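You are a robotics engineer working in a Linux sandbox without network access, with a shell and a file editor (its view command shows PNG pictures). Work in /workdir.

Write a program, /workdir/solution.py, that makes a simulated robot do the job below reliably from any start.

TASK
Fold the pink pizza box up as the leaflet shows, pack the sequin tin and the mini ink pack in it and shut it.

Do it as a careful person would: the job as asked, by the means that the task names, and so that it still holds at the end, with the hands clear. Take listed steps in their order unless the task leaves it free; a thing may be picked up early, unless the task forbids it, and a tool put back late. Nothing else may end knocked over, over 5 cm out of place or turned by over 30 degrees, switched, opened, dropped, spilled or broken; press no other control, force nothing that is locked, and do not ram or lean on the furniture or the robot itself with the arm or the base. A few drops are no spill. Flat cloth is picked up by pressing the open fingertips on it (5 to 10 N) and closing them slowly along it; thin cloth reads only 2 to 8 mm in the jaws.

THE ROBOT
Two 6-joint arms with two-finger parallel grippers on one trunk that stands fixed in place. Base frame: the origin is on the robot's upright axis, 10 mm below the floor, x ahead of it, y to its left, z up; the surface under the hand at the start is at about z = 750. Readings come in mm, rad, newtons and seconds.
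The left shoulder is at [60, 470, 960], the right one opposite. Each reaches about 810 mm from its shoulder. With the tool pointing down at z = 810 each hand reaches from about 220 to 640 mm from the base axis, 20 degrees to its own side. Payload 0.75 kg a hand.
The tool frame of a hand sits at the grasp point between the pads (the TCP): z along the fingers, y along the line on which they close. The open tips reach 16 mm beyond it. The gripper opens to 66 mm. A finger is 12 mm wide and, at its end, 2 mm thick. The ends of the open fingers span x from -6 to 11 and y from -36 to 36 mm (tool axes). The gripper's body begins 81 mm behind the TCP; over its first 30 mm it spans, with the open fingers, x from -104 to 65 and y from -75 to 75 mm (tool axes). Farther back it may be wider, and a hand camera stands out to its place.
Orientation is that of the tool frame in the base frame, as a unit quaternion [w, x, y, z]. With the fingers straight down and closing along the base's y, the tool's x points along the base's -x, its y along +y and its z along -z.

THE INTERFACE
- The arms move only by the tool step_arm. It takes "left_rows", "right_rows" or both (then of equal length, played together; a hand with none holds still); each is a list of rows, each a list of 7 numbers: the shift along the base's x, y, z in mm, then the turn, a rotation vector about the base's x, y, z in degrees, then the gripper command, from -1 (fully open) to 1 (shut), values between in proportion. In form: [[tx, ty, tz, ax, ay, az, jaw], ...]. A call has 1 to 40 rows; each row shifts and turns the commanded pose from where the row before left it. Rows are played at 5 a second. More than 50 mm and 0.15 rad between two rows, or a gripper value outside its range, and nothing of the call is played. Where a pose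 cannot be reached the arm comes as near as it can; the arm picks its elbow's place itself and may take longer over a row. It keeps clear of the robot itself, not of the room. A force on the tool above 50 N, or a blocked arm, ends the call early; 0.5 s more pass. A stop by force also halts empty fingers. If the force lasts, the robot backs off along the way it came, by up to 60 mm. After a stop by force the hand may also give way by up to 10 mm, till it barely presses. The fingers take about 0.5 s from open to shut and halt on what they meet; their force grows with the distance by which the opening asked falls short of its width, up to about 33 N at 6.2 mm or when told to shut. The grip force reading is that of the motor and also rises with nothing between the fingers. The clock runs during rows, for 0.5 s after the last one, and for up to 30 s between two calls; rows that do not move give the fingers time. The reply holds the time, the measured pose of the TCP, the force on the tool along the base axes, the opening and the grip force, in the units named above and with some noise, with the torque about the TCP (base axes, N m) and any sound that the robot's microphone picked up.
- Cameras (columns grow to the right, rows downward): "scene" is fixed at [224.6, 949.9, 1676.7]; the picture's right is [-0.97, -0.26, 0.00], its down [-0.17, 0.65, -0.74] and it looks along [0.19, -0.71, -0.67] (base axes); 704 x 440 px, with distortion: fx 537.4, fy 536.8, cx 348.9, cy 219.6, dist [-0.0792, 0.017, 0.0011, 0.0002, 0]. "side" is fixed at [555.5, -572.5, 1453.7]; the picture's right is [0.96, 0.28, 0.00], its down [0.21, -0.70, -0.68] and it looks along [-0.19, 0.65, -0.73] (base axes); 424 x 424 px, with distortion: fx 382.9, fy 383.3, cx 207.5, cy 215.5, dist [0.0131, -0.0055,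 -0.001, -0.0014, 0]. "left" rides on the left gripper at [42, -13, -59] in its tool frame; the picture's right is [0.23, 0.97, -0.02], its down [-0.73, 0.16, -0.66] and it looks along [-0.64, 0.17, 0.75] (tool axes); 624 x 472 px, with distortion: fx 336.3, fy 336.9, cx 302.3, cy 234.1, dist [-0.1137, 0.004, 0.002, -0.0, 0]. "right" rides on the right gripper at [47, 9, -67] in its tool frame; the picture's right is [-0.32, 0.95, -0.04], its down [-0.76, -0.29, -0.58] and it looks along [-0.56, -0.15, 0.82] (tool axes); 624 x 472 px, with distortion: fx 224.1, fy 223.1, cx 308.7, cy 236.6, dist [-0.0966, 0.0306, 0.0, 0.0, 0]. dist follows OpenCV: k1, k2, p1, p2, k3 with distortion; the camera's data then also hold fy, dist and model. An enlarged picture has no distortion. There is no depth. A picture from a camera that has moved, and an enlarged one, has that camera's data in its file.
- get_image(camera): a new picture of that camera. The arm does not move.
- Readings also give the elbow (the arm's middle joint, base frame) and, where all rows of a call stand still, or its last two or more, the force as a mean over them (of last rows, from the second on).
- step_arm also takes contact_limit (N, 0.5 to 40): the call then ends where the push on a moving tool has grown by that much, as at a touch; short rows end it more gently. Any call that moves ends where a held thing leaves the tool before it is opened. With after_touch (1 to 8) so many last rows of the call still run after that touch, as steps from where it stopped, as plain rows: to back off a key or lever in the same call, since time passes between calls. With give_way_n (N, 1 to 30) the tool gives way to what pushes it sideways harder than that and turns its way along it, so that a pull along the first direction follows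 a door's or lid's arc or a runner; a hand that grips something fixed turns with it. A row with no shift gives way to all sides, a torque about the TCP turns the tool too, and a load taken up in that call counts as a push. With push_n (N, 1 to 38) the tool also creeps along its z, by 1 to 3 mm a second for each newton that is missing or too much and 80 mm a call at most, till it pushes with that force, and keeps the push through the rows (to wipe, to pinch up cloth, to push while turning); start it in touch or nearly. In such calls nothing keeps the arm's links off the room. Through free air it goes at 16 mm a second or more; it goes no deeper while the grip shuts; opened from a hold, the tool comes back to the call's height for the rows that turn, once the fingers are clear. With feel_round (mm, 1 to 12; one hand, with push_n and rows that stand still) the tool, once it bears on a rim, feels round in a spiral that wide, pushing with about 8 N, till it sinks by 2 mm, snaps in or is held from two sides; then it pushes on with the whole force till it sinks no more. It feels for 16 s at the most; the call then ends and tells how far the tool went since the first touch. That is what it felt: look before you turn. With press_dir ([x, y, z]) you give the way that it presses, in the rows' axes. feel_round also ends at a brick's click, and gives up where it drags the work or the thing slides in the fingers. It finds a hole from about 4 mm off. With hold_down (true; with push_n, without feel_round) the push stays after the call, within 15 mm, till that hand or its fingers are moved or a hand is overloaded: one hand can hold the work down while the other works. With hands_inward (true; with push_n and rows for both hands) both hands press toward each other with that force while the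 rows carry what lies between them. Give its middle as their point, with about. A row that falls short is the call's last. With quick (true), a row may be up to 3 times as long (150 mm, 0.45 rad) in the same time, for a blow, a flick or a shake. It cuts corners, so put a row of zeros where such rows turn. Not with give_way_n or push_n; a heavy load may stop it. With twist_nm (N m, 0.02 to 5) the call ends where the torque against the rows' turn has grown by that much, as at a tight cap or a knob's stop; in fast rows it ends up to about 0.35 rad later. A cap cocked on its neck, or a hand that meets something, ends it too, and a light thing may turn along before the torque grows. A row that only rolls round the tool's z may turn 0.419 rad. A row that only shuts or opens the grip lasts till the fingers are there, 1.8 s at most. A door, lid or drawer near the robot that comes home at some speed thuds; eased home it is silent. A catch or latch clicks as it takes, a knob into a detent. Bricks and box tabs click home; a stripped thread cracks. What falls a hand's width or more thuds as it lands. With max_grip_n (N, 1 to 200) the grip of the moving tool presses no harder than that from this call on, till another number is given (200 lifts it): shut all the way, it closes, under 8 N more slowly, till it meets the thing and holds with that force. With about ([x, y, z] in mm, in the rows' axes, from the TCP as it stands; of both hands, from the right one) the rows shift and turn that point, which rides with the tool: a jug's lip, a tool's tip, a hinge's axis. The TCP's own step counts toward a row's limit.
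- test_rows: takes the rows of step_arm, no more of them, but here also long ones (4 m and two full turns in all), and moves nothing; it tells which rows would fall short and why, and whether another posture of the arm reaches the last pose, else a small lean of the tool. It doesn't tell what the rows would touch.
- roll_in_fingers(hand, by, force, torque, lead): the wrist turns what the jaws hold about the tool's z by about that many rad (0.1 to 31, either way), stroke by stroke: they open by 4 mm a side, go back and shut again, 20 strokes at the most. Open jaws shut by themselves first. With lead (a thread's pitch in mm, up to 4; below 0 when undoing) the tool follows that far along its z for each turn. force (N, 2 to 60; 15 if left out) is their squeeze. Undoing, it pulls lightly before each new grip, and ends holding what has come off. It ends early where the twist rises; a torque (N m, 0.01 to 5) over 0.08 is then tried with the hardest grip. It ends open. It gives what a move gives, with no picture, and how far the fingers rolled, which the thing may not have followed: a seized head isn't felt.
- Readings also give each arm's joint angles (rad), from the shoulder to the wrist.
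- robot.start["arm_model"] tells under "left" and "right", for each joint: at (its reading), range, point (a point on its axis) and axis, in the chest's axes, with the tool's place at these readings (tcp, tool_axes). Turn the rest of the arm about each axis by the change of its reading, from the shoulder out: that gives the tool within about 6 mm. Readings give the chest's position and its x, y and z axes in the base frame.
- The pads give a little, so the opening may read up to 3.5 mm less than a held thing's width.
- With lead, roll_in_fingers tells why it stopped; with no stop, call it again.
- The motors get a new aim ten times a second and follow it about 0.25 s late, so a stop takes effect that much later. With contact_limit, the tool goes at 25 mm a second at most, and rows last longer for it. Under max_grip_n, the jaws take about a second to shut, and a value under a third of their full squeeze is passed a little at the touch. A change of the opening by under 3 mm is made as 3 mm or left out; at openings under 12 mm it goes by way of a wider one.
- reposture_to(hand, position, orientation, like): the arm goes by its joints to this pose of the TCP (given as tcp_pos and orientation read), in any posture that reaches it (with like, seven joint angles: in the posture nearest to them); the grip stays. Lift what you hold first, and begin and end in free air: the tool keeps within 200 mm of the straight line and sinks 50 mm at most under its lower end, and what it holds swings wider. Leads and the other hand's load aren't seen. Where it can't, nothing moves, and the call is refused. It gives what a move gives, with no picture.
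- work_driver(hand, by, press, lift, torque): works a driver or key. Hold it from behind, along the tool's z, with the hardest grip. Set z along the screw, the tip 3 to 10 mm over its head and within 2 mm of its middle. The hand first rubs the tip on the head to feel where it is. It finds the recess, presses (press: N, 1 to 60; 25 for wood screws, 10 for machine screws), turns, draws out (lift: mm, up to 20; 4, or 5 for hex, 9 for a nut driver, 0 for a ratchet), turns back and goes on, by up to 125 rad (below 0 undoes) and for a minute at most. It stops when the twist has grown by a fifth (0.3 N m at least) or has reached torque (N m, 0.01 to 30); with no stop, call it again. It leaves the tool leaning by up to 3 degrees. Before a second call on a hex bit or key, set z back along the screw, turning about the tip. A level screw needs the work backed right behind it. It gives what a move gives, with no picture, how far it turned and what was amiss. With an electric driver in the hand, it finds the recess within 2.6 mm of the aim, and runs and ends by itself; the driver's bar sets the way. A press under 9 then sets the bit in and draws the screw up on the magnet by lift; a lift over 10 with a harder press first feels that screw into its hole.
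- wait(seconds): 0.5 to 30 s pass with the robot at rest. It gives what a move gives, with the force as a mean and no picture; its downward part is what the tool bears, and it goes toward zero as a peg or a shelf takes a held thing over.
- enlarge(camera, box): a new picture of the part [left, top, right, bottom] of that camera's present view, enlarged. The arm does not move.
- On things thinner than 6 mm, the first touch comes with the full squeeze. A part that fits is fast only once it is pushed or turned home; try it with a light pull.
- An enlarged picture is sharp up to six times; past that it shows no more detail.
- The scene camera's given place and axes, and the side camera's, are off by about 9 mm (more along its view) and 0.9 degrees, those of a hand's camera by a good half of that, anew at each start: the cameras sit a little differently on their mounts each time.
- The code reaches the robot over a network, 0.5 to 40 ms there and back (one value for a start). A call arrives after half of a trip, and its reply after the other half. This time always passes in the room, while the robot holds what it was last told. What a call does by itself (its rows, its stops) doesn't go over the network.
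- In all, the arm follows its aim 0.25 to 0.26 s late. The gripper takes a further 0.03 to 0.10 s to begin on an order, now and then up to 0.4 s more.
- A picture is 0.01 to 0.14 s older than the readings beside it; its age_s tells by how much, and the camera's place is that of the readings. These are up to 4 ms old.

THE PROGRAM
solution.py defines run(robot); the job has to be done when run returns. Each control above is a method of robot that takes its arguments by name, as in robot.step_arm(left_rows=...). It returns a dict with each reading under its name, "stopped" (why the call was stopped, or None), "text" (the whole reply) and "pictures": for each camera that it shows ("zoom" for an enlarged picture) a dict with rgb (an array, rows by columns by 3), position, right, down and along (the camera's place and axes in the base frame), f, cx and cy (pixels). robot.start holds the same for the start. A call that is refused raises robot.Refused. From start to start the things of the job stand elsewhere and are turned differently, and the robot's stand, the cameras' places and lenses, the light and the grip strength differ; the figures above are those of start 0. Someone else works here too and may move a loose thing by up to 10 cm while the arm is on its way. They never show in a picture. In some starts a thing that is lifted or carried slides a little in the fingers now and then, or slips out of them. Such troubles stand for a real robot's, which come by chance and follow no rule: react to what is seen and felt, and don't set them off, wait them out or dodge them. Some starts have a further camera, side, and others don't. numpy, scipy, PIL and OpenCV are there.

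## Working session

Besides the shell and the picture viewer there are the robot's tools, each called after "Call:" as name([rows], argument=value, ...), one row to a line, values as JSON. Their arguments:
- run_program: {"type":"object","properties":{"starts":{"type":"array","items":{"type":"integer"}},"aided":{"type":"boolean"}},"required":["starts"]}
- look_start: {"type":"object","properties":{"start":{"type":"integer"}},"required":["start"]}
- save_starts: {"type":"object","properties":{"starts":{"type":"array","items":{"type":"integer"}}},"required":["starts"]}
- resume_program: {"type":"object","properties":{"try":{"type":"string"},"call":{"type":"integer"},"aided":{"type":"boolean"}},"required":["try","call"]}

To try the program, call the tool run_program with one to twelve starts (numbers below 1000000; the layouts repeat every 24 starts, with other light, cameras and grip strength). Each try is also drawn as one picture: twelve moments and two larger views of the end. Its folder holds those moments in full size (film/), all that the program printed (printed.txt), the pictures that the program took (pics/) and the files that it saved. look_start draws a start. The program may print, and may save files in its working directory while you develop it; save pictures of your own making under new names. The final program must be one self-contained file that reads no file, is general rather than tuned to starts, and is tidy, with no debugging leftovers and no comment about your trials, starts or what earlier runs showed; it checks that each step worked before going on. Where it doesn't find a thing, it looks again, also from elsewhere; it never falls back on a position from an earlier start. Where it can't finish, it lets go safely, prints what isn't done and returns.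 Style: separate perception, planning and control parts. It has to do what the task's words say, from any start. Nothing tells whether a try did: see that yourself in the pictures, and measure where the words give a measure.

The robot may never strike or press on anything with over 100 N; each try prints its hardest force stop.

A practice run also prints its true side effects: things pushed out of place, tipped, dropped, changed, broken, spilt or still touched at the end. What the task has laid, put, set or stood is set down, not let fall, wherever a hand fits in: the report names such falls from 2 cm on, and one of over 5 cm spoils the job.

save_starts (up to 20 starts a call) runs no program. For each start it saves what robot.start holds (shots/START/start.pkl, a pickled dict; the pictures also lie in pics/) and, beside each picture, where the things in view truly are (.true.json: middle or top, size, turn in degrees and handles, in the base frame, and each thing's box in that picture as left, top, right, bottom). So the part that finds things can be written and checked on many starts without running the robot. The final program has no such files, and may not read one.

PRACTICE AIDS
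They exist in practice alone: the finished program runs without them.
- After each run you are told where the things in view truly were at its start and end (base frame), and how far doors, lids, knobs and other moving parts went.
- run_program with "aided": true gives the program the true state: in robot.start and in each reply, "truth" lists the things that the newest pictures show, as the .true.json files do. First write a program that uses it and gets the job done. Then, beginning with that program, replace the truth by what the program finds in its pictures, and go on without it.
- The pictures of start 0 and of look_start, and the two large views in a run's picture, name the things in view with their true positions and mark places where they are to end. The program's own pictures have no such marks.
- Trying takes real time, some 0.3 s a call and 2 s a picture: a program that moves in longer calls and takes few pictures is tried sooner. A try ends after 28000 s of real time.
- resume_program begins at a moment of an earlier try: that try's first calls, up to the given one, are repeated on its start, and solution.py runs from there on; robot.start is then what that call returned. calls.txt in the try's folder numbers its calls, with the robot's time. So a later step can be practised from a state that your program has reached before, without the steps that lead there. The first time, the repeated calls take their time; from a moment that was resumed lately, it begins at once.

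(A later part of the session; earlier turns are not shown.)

Call:
run_program(starts=[32,30,100,111,115,109,114,107,108,101,110,112], aided=true)

```text
start 32: the simulator could not run this start; take another

start 30: the program ran to its end; ended at 1407 s after 615 calls; force stops 0; side effects: none; picture: runs/070_start30/film.png
truly, at the start (base frame, mm): pink pizza box middle [368.0, 153.0, 736.0], turned 51.0 degrees; sequin tin middle [301.0, -170.0, 752.0], turned 166.0 degrees; pink pizza box inside top [367.0, 154.0, 737.0], turned 51.0 degrees; mini ink pack middle [372.0, -205.0, 752.0], turned 147.0 degrees; pink pizza box right side middle [435.0, 237.0, 736.0], turned to -0.0 degrees (shut 90.0, open 0.0); pink pizza box right back ear middle [364.0, 292.0, 736.0], turned to 0.0 degrees (shut 90.0, open 0.0); small project board middle [336.0, -203.0, 740.0], turned -109.0 degrees; pink pizza box back wall middle [297.0, 210.0, 736.0], turned to -0.0 degrees (shut 90.0, open 0.0); pink pizza box right front ear middle [506.0, 179.0, 736.0], turned to -0.0 degrees (shut 90.0, open 0.0); pink pizza box front wall middle [439.0, 96.0, 736.0], turned to -0.0 degrees (shut 90.0, open 0.0); pink pizza box right lid wing middle [287.0, 342.0, 736.0], turned to 0.0 degrees (shut 90.0, open 0.0); pink pizza box wall top middle [461.0, 79.0, 736.0], turned to -0.0 degrees (shut 90.0, open 0.0); pink pizza box lid middle [229.0, 264.0, 736.0], turned to -0.0 degrees (shut 90.0, open 0.0); pink pizza box left front ear middle [373.0, 12.0, 736.0], turned to -0.0 degrees (shut 90.0, open 0.0); pizza box leaflet middle [672.0, 198.0, 868.0], turned -95.0 degrees; pink pizza box inner wall middle [483.0, 61.0, 736.0], turned to 0.0 degrees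 (shut 90.0, open 0.0)
truly, at the end (base frame, mm): pink pizza box middle [347.0, 113.0, 736.0], turned -7.0 degrees; sequin tin middle [379.0, 116.0, 746.0], turned 130.0 degrees; pink pizza box inside top [348.0, 114.0, 737.0], turned -7.0 degrees; mini ink pack middle [318.0, 119.0, 746.0], turned -96.0 degrees; small project board middle [336.0, -203.0, 740.0], turned -109.0 degrees; teal dotty washi roll middle [360.0, -431.0, 743.0], turned -125.0 degrees; purple dotty washi roll middle [229.0, -418.0, 743.0], turned -71.0 degrees; pink pizza box back wall middle [355.0, 178.0, 763.0], turned to 87.8 degrees (shut 90.0, open 0.0); pink pizza box lid middle [348.0, 119.0, 785.0], turned to 95.0 degrees (shut 90.0, open 0.0); pink pizza box left back ear middle [302.0, 181.0, 762.0], turned to 89.5 degrees (shut 90.0, open 0.0); pink pizza box right back ear middle [407.0, 169.0, 762.0], turned to 89.5 degrees (shut 90.0, open 0.0); keeper bar middle [461.0, -479.0, 741.0], turned -105.0 degrees; pink pizza box left lid wing middle [271.0, 126.0, 766.0], turned to 90.0 degrees (shut 90.0, open 0.0); pink pizza box left side middle [267.0, 123.0, 763.0], turned to 89.8 degrees (shut 90.0, open 0.0); pink pizza box right lid wing middle [424.0, 107.0, 766.0], turned to 91.2 degrees (shut 90.0, open 0.0); pink pizza box wall top middle [340.0, 51.0, 788.0], turned to 95.4 degrees (shut 90.0, open 0.0)
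truly, parts that move: pink pizza box right side turns from 90 (shut) to 0 (open) degrees: -0 at the start, -0 to 135.5 on the way, 91 at the end; pink pizza box right back ear turns from 90 (shut) to 0 (open) degrees: 0 at the start, -0.4 to 149.8 on the way, 89.5 at the end; pink pizza box back wall turns from 90 (shut) to 0 (open) degrees: -0 at the start, -1.3 to 90.5 on the way, 87.8 at the end; pink pizza box right front ear turns from 90 (shut) to 0 (open) degrees: -0 at the start, -0.3 to 145.6 on the way, 89.6 at the end; pink pizza box front wall turns from 90 (shut) to 0 (open) degrees: -0 at the start, -1.8 to 90.5 on the way, 89.5 at the end; pink pizza box right lid wing turns from 90 (shut) to 0 (open) degrees: 0 at the start, 0 to 153 on the way, 91.2 at the end; pink pizza box wall top turns from 90 (shut) to 0 (open) degrees: -0 at the start, -5.1 to 97 on the way, 95.4 at the end; pink pizza box lid turns from 90 (shut) to 0 (open) degrees: -0 at the start, -8.2 to 95.1 on the way, 95 at the end
DONE

start 100: the program ran to its end; ended at 1558 s after 686 calls; force stops 0; side effects: none; picture: runs/070_start100/film.png
truly, at the start (base frame, mm): pink pizza box middle [402.0, 58.0, 750.0], turned 16.0 degrees; sequin tin middle [320.0, -190.0, 765.0], turned 168.0 degrees; pink pizza box inside top [402.0, 59.0, 751.0], turned 16.0 degrees; mini ink pack middle [387.0, -260.0, 766.0], turned 1.0 degrees; small project board middle [354.0, -245.0, 753.0], turned -153.0 degrees; pink pizza box left back ear middle [274.0, 114.0, 750.0], turned to 0.0 degrees (shut 90.0, open 0.0); pink pizza box back wall middle [377.0, 145.0, 750.0], turned to -0.0 degrees (shut 90.0, open 0.0); pink pizza box left side middle [299.0, 28.0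, 750.0], turned to -0.0 degrees (shut 90.0, open 0.0); pink pizza box left lid wing middle [258.0, 204.0, 750.0], turned to 0.0 degrees (shut 90.0, open 0.0); pink pizza box lid middle [352.0, 228.0, 750.0], turned to 0.0 degrees (shut 90.0, open 0.0); pink pizza box left front ear middle [325.0, -60.0, 750.0], turned to -0.0 degrees (shut 90.0, open 0.0); pink pizza box inner wall middle [443.0, -83.0, 750.0], turned to -0.0 degrees (shut 90.0, open 0.0); pink pizza box wall top middle [436.0, -57.0, 750.0], turned to -0.0 degrees (shut 90.0, open 0.0); pink pizza box right back ear middle [479.0, 174.0, 750.0], turned to 0.0 degrees (shut 90.0, open 0.0); pink pizza box front wall middle [428.0, -29.0, 750.0], turned to -0.0 degrees (shut 90.0, open 0.0); pink pizza box right side middle [505.0, 88.0, 750.0], turned to -0.0 degrees (shut 90.0, open 0.0)
truly, at the end (base frame, mm): pink pizza box middle [369.0, 139.0, 750.0], turned -13.0 degrees; sequin tin middle [403.0, 135.0, 759.0], turned 163.0 degrees; pink pizza box inside top [370.0, 140.0, 751.0], turned -13.0 degrees; mini ink pack middle [339.0, 143.0, 760.0], turned 77.0 degrees; small project board middle [354.0, -245.0, 753.0], turned -153.0 degrees; pink pizza box back wall middle [384.0, 203.0, 776.0], turned to 87.8 degrees (shut 90.0, open 0.0); pink pizza box left back ear middle [331.0, 211.0, 775.0], turned to 89.5 degrees (shut 90.0, open 0.0); pink pizza box lid middle [371.0, 144.0, 799.0], turned to 95.0 degrees (shut 90.0, open 0.0); pink pizza box right back ear middle [435.0, 188.0, 775.0], turned to 89.5 degrees (shut 90.0, open 0.0); pink pizza box left lid wing middle [294.0, 159.0, 779.0], turned to 89.6 degrees (shut 90.0, open 0.0); pink pizza box left side middle [290.0, 157.0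, 776.0], turned to 89.8 degrees (shut 90.0, open 0.0); purple dotty washi roll middle [205.0, -533.0, 756.0], turned -57.0 degrees; pink pizza box right lid wing middle [445.0, 125.0, 779.0], turned to 91.4 degrees (shut 90.0, open 0.0); pink pizza box right side middle [449.0, 121.0, 776.0], turned to 89.8 degrees (shut 90.0, open 0.0); pink pizza box wall top middle [356.0, 78.0, 801.0], turned to 95.4 degrees (shut 90.0, open 0.0); grey tub middle [631.0, -301.0, 789.0], turned -104.0 degrees
truly, parts that move: pink pizza box left back ear turns from 90 (shut) to 0 (open) degrees: 0 at the start, -0.9 to 148.9 on the way, 89.5 at the end; pink pizza box back wall turns from 90 (shut) to 0 (open) degrees: -0 at the start, -1.3 to 90.5 on the way, 87.8 at the end; pink pizza box left side turns from 90 (shut) to 0 (open) degrees: -0 at the start, -0 to 135.6 on the way, 89.8 at the end; pink pizza box left lid wing turns from 90 (shut) to 0 (open) degrees: 0 at the start, 0 to 151 on the way, 89.6 at the end; pink pizza box lid turns from 90 (shut) to 0 (open) degrees: 0 at the start, -10.2 to 95 on the way, 95 at the end; pink pizza box left front ear turns from 90 (shut) to 0 (open) degrees: -0 at the start, -0.3 to 148.2 on the way, 89.6 at the end; pink pizza box inner wall turns from 90 (shut) to 0 (open) degrees: -0 at the start, -4.1 to 126.8 on the way, 83.8 at the end; pink pizza box wall top turns from 90 (shut) to 0 (open) degrees: -0 at the start, -4.4 to 96.9 on the way, 95.4 at the end
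DONE

start 111: the program ran to its end; ended at 1530 s after 675 calls; force stops 0; side effects: none; picture: runs/070_start111/film.png
truly, at the start (base frame, mm): pink pizza box middle [326.0, 93.0, 738.0], turned -26.0 degrees; sequin tin middle [308.0, -245.0, 752.0], turned 22.0 degrees; pink pizza box inside top [326.0, 94.0, 739.0], turned -26.0 degrees; mini ink pack middle [380.0, -286.0, 753.0], turned -137.0 degrees; teal dotty washi roll middle [393.0, -496.0, 744.0], turned -119.0 degrees; small project board middle [361.0, -273.0, 741.0], turned -105.0 degrees; purple dotty washi roll middle [312.0, -526.0, 744.0], turned -22.0 degrees; orange dotty washi roll middle [365.0, -578.0, 744.0], turned 134.0 degrees; keeper bar middle [460.0, -586.0, 741.0], turned -108.0 degrees; pink pizza box right side middle [422.0, 45.0, 738.0], turned to -0.0 degrees (shut 90.0, open 0.0); pink pizza box front wall middle [285.0, 12.0, 738.0], turned to -0.0 degrees (shut 90.0, open 0.0); pink pizza box back wall middle [366.0, 174.0, 738.0], turned to -0.0 degrees (shut 90.0, open 0.0); pink pizza box wall top middle [273.0, -13.0, 738.0], turned to -0.0 degrees (shut 90.0, open 0.0); pink pizza box right front ear middle [381.0, -36.0, 738.0], turned to -0.0 degrees (shut 90.0, open 0.0); pink pizza box right back ear middle [461.0, 126.0, 738.0], turned to 0.0 degrees (shut 90.0, open 0.0); pink pizza box left side middle [230.0, 141.0, 738.0], turned to -0.0 degrees (shut 90.0, open 0.0)
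truly, at the end (base frame, mm): pink pizza box middle [360.0, 116.0, 738.0], turned -4.0 degrees; sequin tin middle [388.0, 113.0, 746.0], turned 25.0 degrees; pink pizza box inside top [360.0, 117.0, 739.0], turned -4.0 degrees; mini ink pack middle [328.0, 115.0, 747.0], turned -94.0 degrees; small project board middle [361.0, -273.0, 741.0], turned -105.0 degrees; teal dotty washi roll middle [393.0, -496.0, 744.0], turned -119.0 degrees; pink pizza box back wall middle [365.0, 181.0, 764.0], turned to 87.8 degrees (shut 90.0, open 0.0); pink pizza box left back ear middle [311.0, 182.0, 763.0], turned to 89.5 degrees (shut 90.0, open 0.0); pink pizza box lid middle [360.0, 121.0, 787.0], turned to 95.0 degrees (shut 90.0, open 0.0); pink pizza box right back ear middle [417.0, 174.0, 763.0], turned to 89.5 degrees (shut 90.0, open 0.0); purple dotty washi roll middle [312.0, -526.0, 744.0], turned -22.0 degrees; pink pizza box left lid wing middle [283.0, 124.0, 767.0], turned to 90.4 degrees (shut 90.0, open 0.0); pink pizza box wall top middle [356.0, 53.0, 789.0], turned to 95.7 degrees (shut 90.0, open 0.0); pink pizza box left side middle [279.0, 121.0, 764.0], turned to 89.8 degrees (shut 90.0, open 0.0); pink pizza box right lid wing middle [438.0, 113.0, 767.0], turned to 89.1 degrees (shut 90.0, open 0.0); tea towel middle [640.0, -257.0, 763.0], its own corners [[618.0, -215.0, 741.0], [728.0, -226.0, 748.0], [746.0, -288.0, 821.0], [550.0, -366.0, 749.0]], 23% lying open
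truly, parts that move: pink pizza box right side turns from 90 (shut) to 0 (open) degrees: -0 at the start, -0 to 136.2 on the way, 91 at the end; pink pizza box front wall turns from 90 (shut) to 0 (open) degrees: -0 at the start, -1.2 to 90.5 on the way, 89.5 at the end; pink pizza box back wall turns from 90 (shut) to 0 (open) degrees: -0 at the start, -1.3 to 90.6 on the way, 87.8 at the end; pink pizza box wall top turns from 90 (shut) to 0 (open) degrees: -0 at the start, -4 to 97 on the way, 95.7 at the end; pink pizza box right front ear turns from 90 (shut) to 0 (open) degrees: -0 at the start, -0.9 to 147.9 on the way, 89.6 at the end; pink pizza box right back ear turns from 90 (shut) to 0 (open) degrees: 0 at the start, 0 to 149.6 on the way, 89.5 at the end; pink pizza box left side turns from 90 (shut) to 0 (open) degrees: -0 at the start, -0 to 135.5 on the way, 89.8 at the end; pink pizza box left lid wing turns from 90 (shut) to 0 (open) degrees: 0 at the start, 0 to 151.9 on the way, 90.4 at the end
DONE

start 115: the simulator could not run this start; take another

start 109: the program ran to its end; ended at 2479 s after 1287 calls; force stops 1, the hardest at 50 N; side effects: none; picture: runs/070_start109/film.png
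truly, at the start (base frame, mm): pink pizza box middle [347.0, 165.0, 744.0], turned 5.0 degrees; sequin tin middle [397.0, -33.0, 761.0], turned 95.0 degrees; pink pizza box inside top [347.0, 166.0, 745.0], turned 5.0 degrees; mini ink pack middle [448.0, -100.0, 760.0], turned -62.0 degrees; small project board middle [431.0, -85.0, 748.0], turned -137.0 degrees; pink pizza box inner wall middle [360.0, 18.0, 744.0], turned to -0.1 degrees (shut 90.0, open 0.0); pink pizza box wall top middle [357.0, 46.0, 744.0], turned to -0.1 degrees (shut 90.0, open 0.0); pink pizza box back wall middle [339.0, 255.0, 744.0], turned to 0.0 degrees (shut 90.0, open 0.0); pink pizza box front wall middle [355.0, 74.0, 744.0], turned to 0.0 degrees (shut 90.0, open 0.0); pink pizza box left front ear middle [249.0, 64.0, 744.0], turned to -0.0 degrees (shut 90.0, open 0.0); pink pizza box right back ear middle [445.0, 264.0, 744.0], turned to 0.0 degrees (shut 90.0, open 0.0); pink pizza box lid middle [331.0, 342.0, 744.0], turned to 0.0 degrees (shut 90.0, open 0.0); pink pizza box right side middle [453.0, 174.0, 744.0], turned to 0.0 degrees (shut 90.0, open 0.0); pink pizza box left back ear middle [233.0, 245.0, 744.0], turned to 0.0 degrees (shut 90.0, open 0.0); pink pizza box left side middle [240.0, 155.0, 744.0], turned to -0.0 degrees (shut 90.0, open 0.0); pink pizza box right lid wing middle [428.0, 354.0, 744.0], turned to 0.0 degrees (shut 90.0, open 0.0)
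truly, at the end (base frame, mm): pink pizza box middle [318.0, 140.0, 744.0], turned -8.0 degrees; sequin tin middle [348.0, 138.0, 753.0], turned 91.0 degrees; pink pizza box inside top [318.0, 141.0, 745.0], turned -8.0 degrees; mini ink pack middle [286.0, 149.0, 753.0], turned -98.0 degrees; pink pizza box lid middle [319.0, 145.0, 793.0], turned to 95.0 degrees (shut 90.0, open 0.0); purple dotty washi roll middle [448.0, -379.0, 750.0], turned -11.0 degrees; small project board middle [390.0, -114.0, 747.0], turned -128.0 degrees; pink pizza box back wall middle [327.0, 205.0, 770.0], turned to 87.8 degrees (shut 90.0, open 0.0); pink pizza box left back ear middle [273.0, 209.0, 770.0], turned to 89.5 degrees (shut 90.0, open 0.0); pink pizza box right back ear middle [379.0, 195.0, 770.0], turned to 89.5 degrees (shut 90.0, open 0.0); pink pizza box left lid wing middle [242.0, 153.0, 773.0], turned to 90.6 degrees (shut 90.0, open 0.0); pink pizza box wall top middle [310.0, 78.0, 795.0], turned to 96.5 degrees (shut 90.0, open 0.0); pink pizza box left side middle [238.0, 151.0, 770.0], turned to 89.8 degrees (shut 90.0, open 0.0); pink pizza box right lid wing middle [394.0, 133.0, 773.0], turned to 93.1 degrees (shut 90.0, open 0.0); pink pizza box right side middle [398.0, 129.0, 770.0], turned to 89.8 degrees (shut 90.0, open 0.0); pink pizza box lid flap middle [311.0, 84.0, 768.0], turned to 84.7 degrees (shut 90.0, open 0.0)
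truly, parts that move: pink pizza box inner wall turns from 90 (shut) to 0 (open) degrees: -0.1 at the start, -7.7 to 130.6 on the way, 82.7 at the end; pink pizza box wall top turns from 90 (shut) to 0 (open) degrees: -0.1 at the start, -4.5 to 97.1 on the way, 96.5 at the end; pink pizza box back wall turns from 90 (shut) to 0 (open) degrees: 0 at the start, -1.3 to 90.6 on the way, 87.8 at the end; pink pizza box front wall turns from 90 (shut) to 0 (open) degrees: 0 at the start, -2.6 to 91.2 on the way, 89.5 at the end; pink pizza box left front ear turns from 90 (shut) to 0 (open) degrees: -0 at the start, -0 to 144.4 on the way, 89.6 at the end; pink pizza box right back ear turns from 90 (shut) to 0 (open) degrees: 0 at the start, 0 to 143.7 on the way, 89.5 at the end; pink pizza box lid turns from 90 (shut) to 0 (open) degrees: 0 at the start, -0.9 to 95 on the way, 95 at the end; pink pizza box right side turns from 90 (shut) to 0 (open) degrees: 0 at the start, 0 to 135.9 on the way, 89.8 at the end
DONE

start 114: the program ran to its end; ended at 1558 s after 624 calls; force stops 0; side effects: none; picture: runs/070_start114/film.png
truly, at the start (base frame, mm): pink pizza box middle [453.0, -5.0, 746.0], turned 5.0 degrees; sequin tin middle [440.0, -311.0, 762.0], turned -104.0 degrees; pink pizza box inside top [453.0, -4.0, 747.0], turned 5.0 degrees; mini ink pack middle [393.0, -227.0, 763.0], turned -105.0 degrees; pink pizza box left back ear middle [338.0, 75.0, 746.0], turned to 0.0 degrees (shut 90.0, open 0.0); pink pizza box left side middle [346.0, -15.0, 746.0], turned to 0.0 degrees (shut 90.0, open 0.0); pink pizza box left lid wing middle [340.0, 166.0, 746.0], turned to 0.0 degrees (shut 90.0, open 0.0); small project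 board middle [415.0, -263.0, 750.0], turned 30.0 degrees; pink pizza box left front ear middle [355.0, -106.0, 746.0], turned to -0.0 degrees (shut 90.0, open 0.0); pink pizza box back wall middle [445.0, 85.0, 746.0], turned to 0.0 degrees (shut 90.0, open 0.0); pink pizza box lid middle [437.0, 172.0, 746.0], turned to -0.0 degrees (shut 90.0, open 0.0); pink pizza box front wall middle [461.0, -96.0, 746.0], turned to -0.0 degrees (shut 90.0, open 0.0); pink pizza box wall top middle [463.0, -124.0, 746.0], turned to -0.0 degrees (shut 90.0, open 0.0); purple dotty washi roll middle [285.0, -542.0, 753.0], turned -66.0 degrees; pink pizza box inner wall middle [466.0, -152.0, 746.0], turned to 0.0 degrees (shut 90.0, open 0.0); pink pizza box lid flap middle [429.0, 254.0, 746.0], turned to 0.0 degrees (shut 90.0, open 0.0)
truly, at the end (base frame, mm): pink pizza box middle [376.0, 117.0, 746.0], turned -17.0 degrees; sequin tin middle [405.0, 118.0, 756.0], turned -110.0 degrees; pink pizza box inside top [377.0, 118.0, 747.0], turned -17.0 degrees; mini ink pack middle [346.0, 126.0, 755.0], turned -107.0 degrees; small project board middle [409.0, -267.0, 749.0], turned 30.0 degrees; pink pizza box left back ear middle [344.0, 192.0, 772.0], turned to 89.5 degrees (shut 90.0, open 0.0); pink pizza box back wall middle [396.0, 179.0, 772.0], turned to 87.8 degrees (shut 90.0, open 0.0); pink pizza box wall top middle [358.0, 57.0, 798.0], turned to 96.1 degrees (shut 90.0, open 0.0); pink pizza box lid middle [378.0, 122.0, 795.0], turned to 95.0 degrees (shut 90.0, open 0.0); purple dotty washi roll middle [285.0, -542.0, 753.0], turned -66.0 degrees; pink pizza box right back ear middle [445.0, 160.0, 771.0], turned to 89.5 degrees (shut 90.0, open 0.0); pink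 pizza box right front ear middle [407.0, 42.0, 771.0], turned to 89.6 degrees (shut 90.0, open 0.0); pink pizza box front wall middle [357.0, 55.0, 772.0], turned to 89.5 degrees (shut 90.0, open 0.0); pink pizza box left lid wing middle [303.0, 143.0, 775.0], turned to 90.8 degrees (shut 90.0, open 0.0); pink pizza box inner wall middle [358.0, 60.0, 772.0], turned to 83.2 degrees (shut 90.0, open 0.0); pink pizza box left side middle [299.0, 141.0, 772.0], turned to 89.8 degrees (shut 90.0, open 0.0)
truly, parts that move: pink pizza box left back ear turns from 90 (shut) to 0 (open) degrees: 0 at the start, -0.3 to 146.4 on the way, 89.5 at the end; pink pizza box left side turns from 90 (shut) to 0 (open) degrees: 0 at the start, 0 to 135 on the way, 89.8 at the end; pink pizza box left lid wing turns from 90 (shut) to 0 (open) degrees: 0 at the start, 0 to 152.5 on the way, 90.8 at the end; pink pizza box left front ear turns from 90 (shut) to 0 (open) degrees: -0 at the start, -0.2 to 148.2 on the way, 89.6 at the end; pink pizza box back wall turns from 90 (shut) to 0 (open) degrees: 0 at the start, -1.3 to 90.5 on the way, 87.8 at the end; pink pizza box lid turns from 90 (shut) to 0 (open) degrees: -0 at the start, -18.2 to 95 on the way, 95 at the end; pink pizza box front wall turns from 90 (shut) to 0 (open) degrees: -0 at the start, -4.1 to 90.5 on the way, 89.5 at the end; pink pizza box wall top turns from 90 (shut) to 0 (open) degrees: -0 at the start, -3.3 to 97 on the way, 96.1 at the end
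DONE

start 107: the program ran to its end; ended at 1685 s after 823 calls; force stops 1, the hardest at 64 N; side effects: none; picture: runs/070_start107/film.png
truly, at the start (base frame, mm): pink pizza box middle [389.0, 116.0, 734.0], turned -20.0 degrees; sequin tin middle [299.0, -220.0, 750.0], turned 43.0 degrees; pink pizza box inside top [389.0, 117.0, 735.0], turned -20.0 degrees; mini ink pack middle [403.0, -251.0, 750.0], turned -15.0 degrees; pink pizza box left side middle [288.0, 152.0, 734.0], turned to -0.0 degrees (shut 90.0, open 0.0); pink pizza box left back ear middle [319.0, 237.0, 734.0], turned to 0.0 degrees (shut 90.0, open 0.0); pink pizza box left front ear middle [257.0, 66.0, 734.0], turned to -0.0 degrees (shut 90.0, open 0.0); pink pizza box back wall middle [419.0, 201.0, 734.0], turned to -0.0 degrees (shut 90.0, open 0.0); pink pizza box front wall middle [358.0, 30.0, 734.0], turned to -0.0 degrees (shut 90.0, open 0.0); pink pizza box wall top middle [348.0, 4.0, 734.0], turned to -0.0 degrees (shut 90.0, open 0.0); small project board middle [349.0, -252.0, 737.0], turned -116.0 degrees; pink pizza box inner wall middle [339.0, -23.0, 734.0], turned to 0.0 degrees (shut 90.0, open 0.0); pink pizza box left lid wing middle [359.0, 319.0, 734.0], turned to 0.0 degrees (shut 90.0, open 0.0); pink pizza box right side middle [489.0, 79.0, 734.0], turned to -0.0 degrees (shut 90.0, open 0.0); pink pizza box lid middle [449.0, 283.0, 734.0], turned to 0.0 degrees (shut 90.0, open 0.0); pink pizza box right back ear middle [520.0, 164.0, 734.0], turned to 0.0 degrees (shut 90.0, open 0.0)
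truly, at the end (base frame, mm): pink pizza box middle [413.0, -101.0, 791.0], turned -7.0 degrees; sequin tin middle [300.0, -219.0, 750.0], turned 43.0 degrees; pink pizza box inside top [413.0, -102.0, 790.0], turned -7.0 degrees; mini ink pack middle [404.0, -249.0, 750.0], turned -13.0 degrees; pink pizza box back wall middle [401.0, -190.0, 788.0], turned to 16.3 degrees (shut 90.0, open 0.0); pink pizza box left lid wing middle [294.0, -264.0, 765.0], turned to 0.7 degrees (shut 90.0, open 0.0); pink pizza box lid middle [391.0, -273.0, 766.0], turned to 1.7 degrees (shut 90.0, open 0.0); pink pizza box left back ear middle [351.0, -157.0, 768.0], turned to 89.4 degrees (shut 90.0, open 0.0); small project board middle [350.0, -252.0, 737.0], turned -116.0 degrees; pink pizza box lid flap middle [380.0, -353.0, 744.0], turned to -1.8 degrees (shut 90.0, open 0.0); pink pizza box right back ear middle [458.0, -172.0, 768.0], turned to 87.5 degrees (shut 90.0, open 0.0); pink pizza box right lid wing middle [487.0, -289.0, 765.0], turned to 0.4 degrees (shut 90.0, open 0.0); pink pizza box left side middle [332.0, -91.0, 765.0], turned to 88.9 degrees (shut 90.0, open 0.0); pink pizza box left front ear middle [369.0, -34.0, 762.0], turned to 90.2 degrees (shut 90.0, open 0.0); pink pizza box right side middle [494.0, -112.0, 765.0], turned to 88.9 degrees (shut 90.0, open 0.0); pink pizza box front wall middle [423.0, -24.0, 765.0], turned to 58.3 degrees (shut 90.0, open 0.0)
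truly, parts that move: pink pizza box left side turns from 90 (shut) to 0 (open) degrees: -0 at the start, -0 to 135.7 on the way, 88.9 at the end; pink pizza box left back ear turns from 90 (shut) to 0 (open) degrees: 0 at the start, -1 to 147.4 on the way, 89.4 at the end; pink pizza box left front ear turns from 90 (shut) to 0 (open) degrees: -0 at the start, -0.3 to 147.4 on the way, 90.2 at the end; pink pizza box back wall turns from 90 (shut) to 0 (open) degrees: -0 at the start, -1 to 95.8 on the way, 16.3 at the end; pink pizza box front wall turns from 90 (shut) to 0 (open) degrees: -0 at the start, -1.9 to 91.3 on the way, 58.3 at the end; pink pizza box wall top turns from 90 (shut) to 0 (open) degrees: -0 at the start, -4.5 to 98.2 on the way, 45.3 at the end; pink pizza box inner wall turns from 90 (shut) to 0 (open) degrees: 0 at the start, -3.2 to 130.2 on the way, 68.1 at the end; pink pizza box left lid wing turns from 90 (shut) to 0 (open) degrees: 0 at the start, 0 to 0.8 on the way, 0.7 at the end
FAILED fold_lid the right lid wing does not stay folded

start 108: the program ran to its end; ended at 1504 s after 713 calls; force stops 0; side effects: none; picture: runs/070_start108/film.png
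truly, at the start (base frame, mm): pink pizza box middle [423.0, 35.0, 745.0], turned 17.0 degrees; sequin tin middle [403.0, -241.0, 760.0], turned -143.0 degrees; pink pizza box inside top [423.0, 36.0, 746.0], turned 17.0 degrees; mini ink pack middle [312.0, -253.0, 761.0], turned 52.0 degrees; small project board middle [362.0, -254.0, 748.0], turned 74.0 degrees; pink pizza box left back ear middle [294.0, 90.0, 745.0], turned to 0.0 degrees (shut 90.0, open 0.0); pink pizza box left side middle [321.0, 4.0, 745.0], turned to -0.0 degrees (shut 90.0, open 0.0); pink pizza box left lid wing middle [277.0, 180.0, 745.0], turned to 0.0 degrees (shut 90.0, open 0.0); pink pizza box inner wall middle [466.0, -105.0, 745.0], turned to 0.0 degrees (shut 90.0, open 0.0); pink pizza box back wall middle [396.0, 122.0, 745.0], turned to -0.0 degrees (shut 90.0, open 0.0); pink pizza box wall top middle [458.0, -79.0, 745.0], turned to 0.0 degrees (shut 90.0, open 0.0); pink pizza box left front ear middle [348.0, -84.0, 745.0], turned to -0.0 degrees (shut 90.0, open 0.0); pink pizza box lid middle [371.0, 205.0, 745.0], turned to -0.0 degrees (shut 90.0, open 0.0); pink pizza box front wall middle [450.0, -52.0, 745.0], turned to -0.0 degrees (shut 90.0, open 0.0); pink pizza box lid flap middle [346.0, 284.0, 745.0], turned to 0.0 degrees (shut 90.0, open 0.0); pink pizza box right back ear middle [498.0, 153.0, 745.0], turned to 0.0 degrees (shut 90.0, open 0.0)
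truly, at the end (base frame, mm): pink pizza box middle [363.0, 112.0, 745.0], turned -11.0 degrees; sequin tin middle [392.0, 116.0, 754.0], turned -143.0 degrees; pink pizza box inside top [363.0, 113.0, 746.0], turned -11.0 degrees; mini ink pack middle [330.0, 121.0, 755.0], turned -101.0 degrees; small project board middle [362.0, -254.0, 748.0], turned 74.0 degrees; pink pizza box back wall middle [376.0, 177.0, 771.0], turned to 87.8 degrees (shut 90.0, open 0.0); pink pizza box left back ear middle [323.0, 184.0, 771.0], turned to 89.5 degrees (shut 90.0, open 0.0); pink pizza box lid middle [364.0, 118.0, 794.0], turned to 95.0 degrees (shut 90.0, open 0.0); pink pizza box right back ear middle [427.0, 163.0, 771.0], turned to 89.5 degrees (shut 90.0, open 0.0); pink pizza box left lid wing middle [287.0, 131.0, 774.0], turned to 90.1 degrees (shut 90.0, open 0.0); pink pizza box wall top middle [350.0, 51.0, 797.0], turned to 95.5 degrees (shut 90.0, open 0.0); pink pizza box left side middle [283.0, 128.0, 771.0], turned to 89.8 degrees (shut 90.0, open 0.0); pink pizza box right lid wing middle [440.0, 100.0, 774.0], turned to 88.3 degrees (shut 90.0, open 0.0); pink pizza box right front ear middle [401.0, 41.0, 771.0], turned to 89.6 degrees (shut 90.0, open 0.0); pink pizza box front wall middle [350.0, 49.0, 771.0], turned to 89.5 degrees (shut 90.0, open 0.0); pink pizza box right side middle [442.0, 96.0, 771.0], turned to 89.8 degrees (shut 90.0, open 0.0)
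truly, parts that move: pink pizza box left back ear turns from 90 (shut) to 0 (open) degrees: 0 at the start, -0.6 to 148.5 on the way, 89.5 at the end; pink pizza box left side turns from 90 (shut) to 0 (open) degrees: -0 at the start, -0 to 135.1 on the way, 89.8 at the end; pink pizza box left lid wing turns from 90 (shut) to 0 (open) degrees: 0 at the start, 0 to 153.6 on the way, 90.1 at the end; pink pizza box inner wall turns from 90 (shut) to 0 (open) degrees: 0 at the start, -3.9 to 125.4 on the way, 83.7 at the end; pink pizza box back wall turns from 90 (shut) to 0 (open) degrees: -0 at the start, -1.2 to 90.5 on the way, 87.8 at the end; pink pizza box wall top turns from 90 (shut) to 0 (open) degrees: 0 at the start, -4.7 to 97 on the way, 95.5 at the end; pink pizza box left front ear turns from 90 (shut) to 0 (open) degrees: -0 at the start, -0.1 to 148.4 on the way, 89.6 at the end; pink pizza box lid turns from 90 (shut) to 0 (open) degrees: -0 at the start, -12.4 to 95 on the way, 95 at the end
DONE

start 101: the simulator could not run this start; take another

start 110: the program ran to its end; ended at 1389 s after 637 calls; force stops 0; side effects: none; picture: runs/070_start110/film.png
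truly, at the start (base frame, mm): pink pizza box middle [399.0, 142.0, 736.0], turned 1.0 degrees; sequin tin middle [368.0, -232.0, 751.0], turned -52.0 degrees; pink pizza box inside top [399.0, 144.0, 737.0], turned 1.0 degrees; mini ink pack middle [313.0, -201.0, 751.0], turned -121.0 degrees; small project board middle [340.0, -218.0, 739.0], turned 66.0 degrees; pink pizza box left side middle [292.0, 140.0, 736.0], turned to -0.0 degrees (shut 90.0, open 0.0); pink pizza box left front ear middle [294.0, 49.0, 736.0], turned to -0.0 degrees (shut 90.0, open 0.0); pink pizza box front wall middle [401.0, 52.0, 736.0], turned to -0.0 degrees (shut 90.0, open 0.0); pink pizza box left back ear middle [291.0, 230.0, 736.0], turned to 0.0 degrees (shut 90.0, open 0.0); pink pizza box wall top middle [402.0, 23.0, 736.0], turned to -0.0 degrees (shut 90.0, open 0.0); pink pizza box back wall middle [398.0, 233.0, 736.0], turned to -0.0 degrees (shut 90.0, open 0.0); pink pizza box inner wall middle [402.0, -5.0, 736.0], turned to -0.0 degrees (shut 90.0, open 0.0); pink pizza box right side middle [506.0, 144.0, 736.0], turned to -0.0 degrees (shut 90.0, open 0.0); pink pizza box right front ear middle [508.0, 53.0, 736.0], turned to -0.0 degrees (shut 90.0, open 0.0); pink pizza box left lid wing middle [299.0, 322.0, 736.0], turned to 0.0 degrees (shut 90.0, open 0.0); pink pizza box right back ear middle [504.0, 234.0, 736.0], turned to 0.0 degrees (shut 90.0, open 0.0)
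truly, at the end (base frame, mm): pink pizza box middle [391.0, 102.0, 736.0], turned -3.0 degrees; sequin tin middle [418.0, 104.0, 745.0], turned -47.0 degrees; pink pizza box inside top [391.0, 103.0, 737.0], turned -3.0 degrees; mini ink pack middle [357.0, 112.0, 746.0], turned 87.0 degrees; small project board middle [340.0, -218.0, 739.0], turned 66.0 degrees; pink pizza box back wall middle [394.0, 168.0, 762.0], turned to 87.8 degrees (shut 90.0, open 0.0); pink pizza box left back ear middle [341.0, 167.0, 762.0], turned to 89.5 degrees (shut 90.0, open 0.0); pink pizza box lid middle [391.0, 108.0, 785.0], turned to 95.0 degrees (shut 90.0, open 0.0); pink pizza box right back ear middle [447.0, 162.0, 762.0], turned to 89.5 degrees (shut 90.0, open 0.0); pink pizza box wall top middle [388.0, 40.0, 788.0], turned to 95.6 degrees (shut 90.0, open 0.0); pink pizza box left lid wing middle [313.0, 109.0, 765.0], turned to 89.0 degrees (shut 90.0, open 0.0); pink pizza box right lid wing middle [469.0, 102.0, 765.0], turned to 89.7 degrees (shut 90.0, open 0.0); pink pizza box left side middle [310.0, 106.0, 762.0], turned to 89.8 degrees (shut 90.0, open 0.0); pink pizza box front wall middle [388.0, 37.0, 762.0], turned to 89.5 degrees (shut 90.0, open 0.0); pink pizza box left front ear middle [336.0, 42.0, 762.0], turned to 89.6 degrees (shut 90.0, open 0.0); pink pizza box right side middle [472.0, 98.0, 762.0], turned to 89.8 degrees (shut 90.0, open 0.0)
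truly, parts that move: pink pizza box left side turns from 90 (shut) to 0 (open) degrees: -0 at the start, -0 to 136.2 on the way, 89.8 at the end; pink pizza box left front ear turns from 90 (shut) to 0 (open) degrees: -0 at the start, -0.1 to 145.8 on the way, 89.6 at the end; pink pizza box front wall turns from 90 (shut) to 0 (open) degrees: -0 at the start, -2.1 to 90.9 on the way, 89.5 at the end; pink pizza box left back ear turns from 90 (shut) to 0 (open) degrees: 0 at the start, -0.4 to 146.7 on the way, 89.5 at the end; pink pizza box wall top turns from 90 (shut) to 0 (open) degrees: -0 at the start, -4.8 to 97 on the way, 95.6 at the end; pink pizza box back wall turns from 90 (shut) to 0 (open) degrees: -0 at the start, -1.3 to 90.5 on the way, 87.8 at the end; pink pizza box inner wall turns from 90 (shut) to 0 (open) degrees: -0 at the start, -4.8 to 126.5 on the way, 83.6 at the end; pink pizza box right side turns from 90 (shut) to 0 (open) degrees: -0 at the start, -0 to 136.8 on the way, 89.8 at the end
DONE

start 112: the simulator could not run this start; take another
```

```bash
cd /workdir; ls runs | tail -15; wc -l src/*.py; wc runs/070_start107/dev.txt
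```

```text
069_start33
069_start47
069_start98
070_start100
070_start101
070_start107
070_start108
070_start109
070_start110
070_start111
070_start112
070_start114
070_start115
070_start30
070_start32
   284 src/a_geometry.py
   648 src/b_perception.py
   257 src/c_control.py
   614 src/d_planning.py
   496 src/e_job.py
  2299 total
 125 1578 6839 runs/070_start107/dev.txt
```

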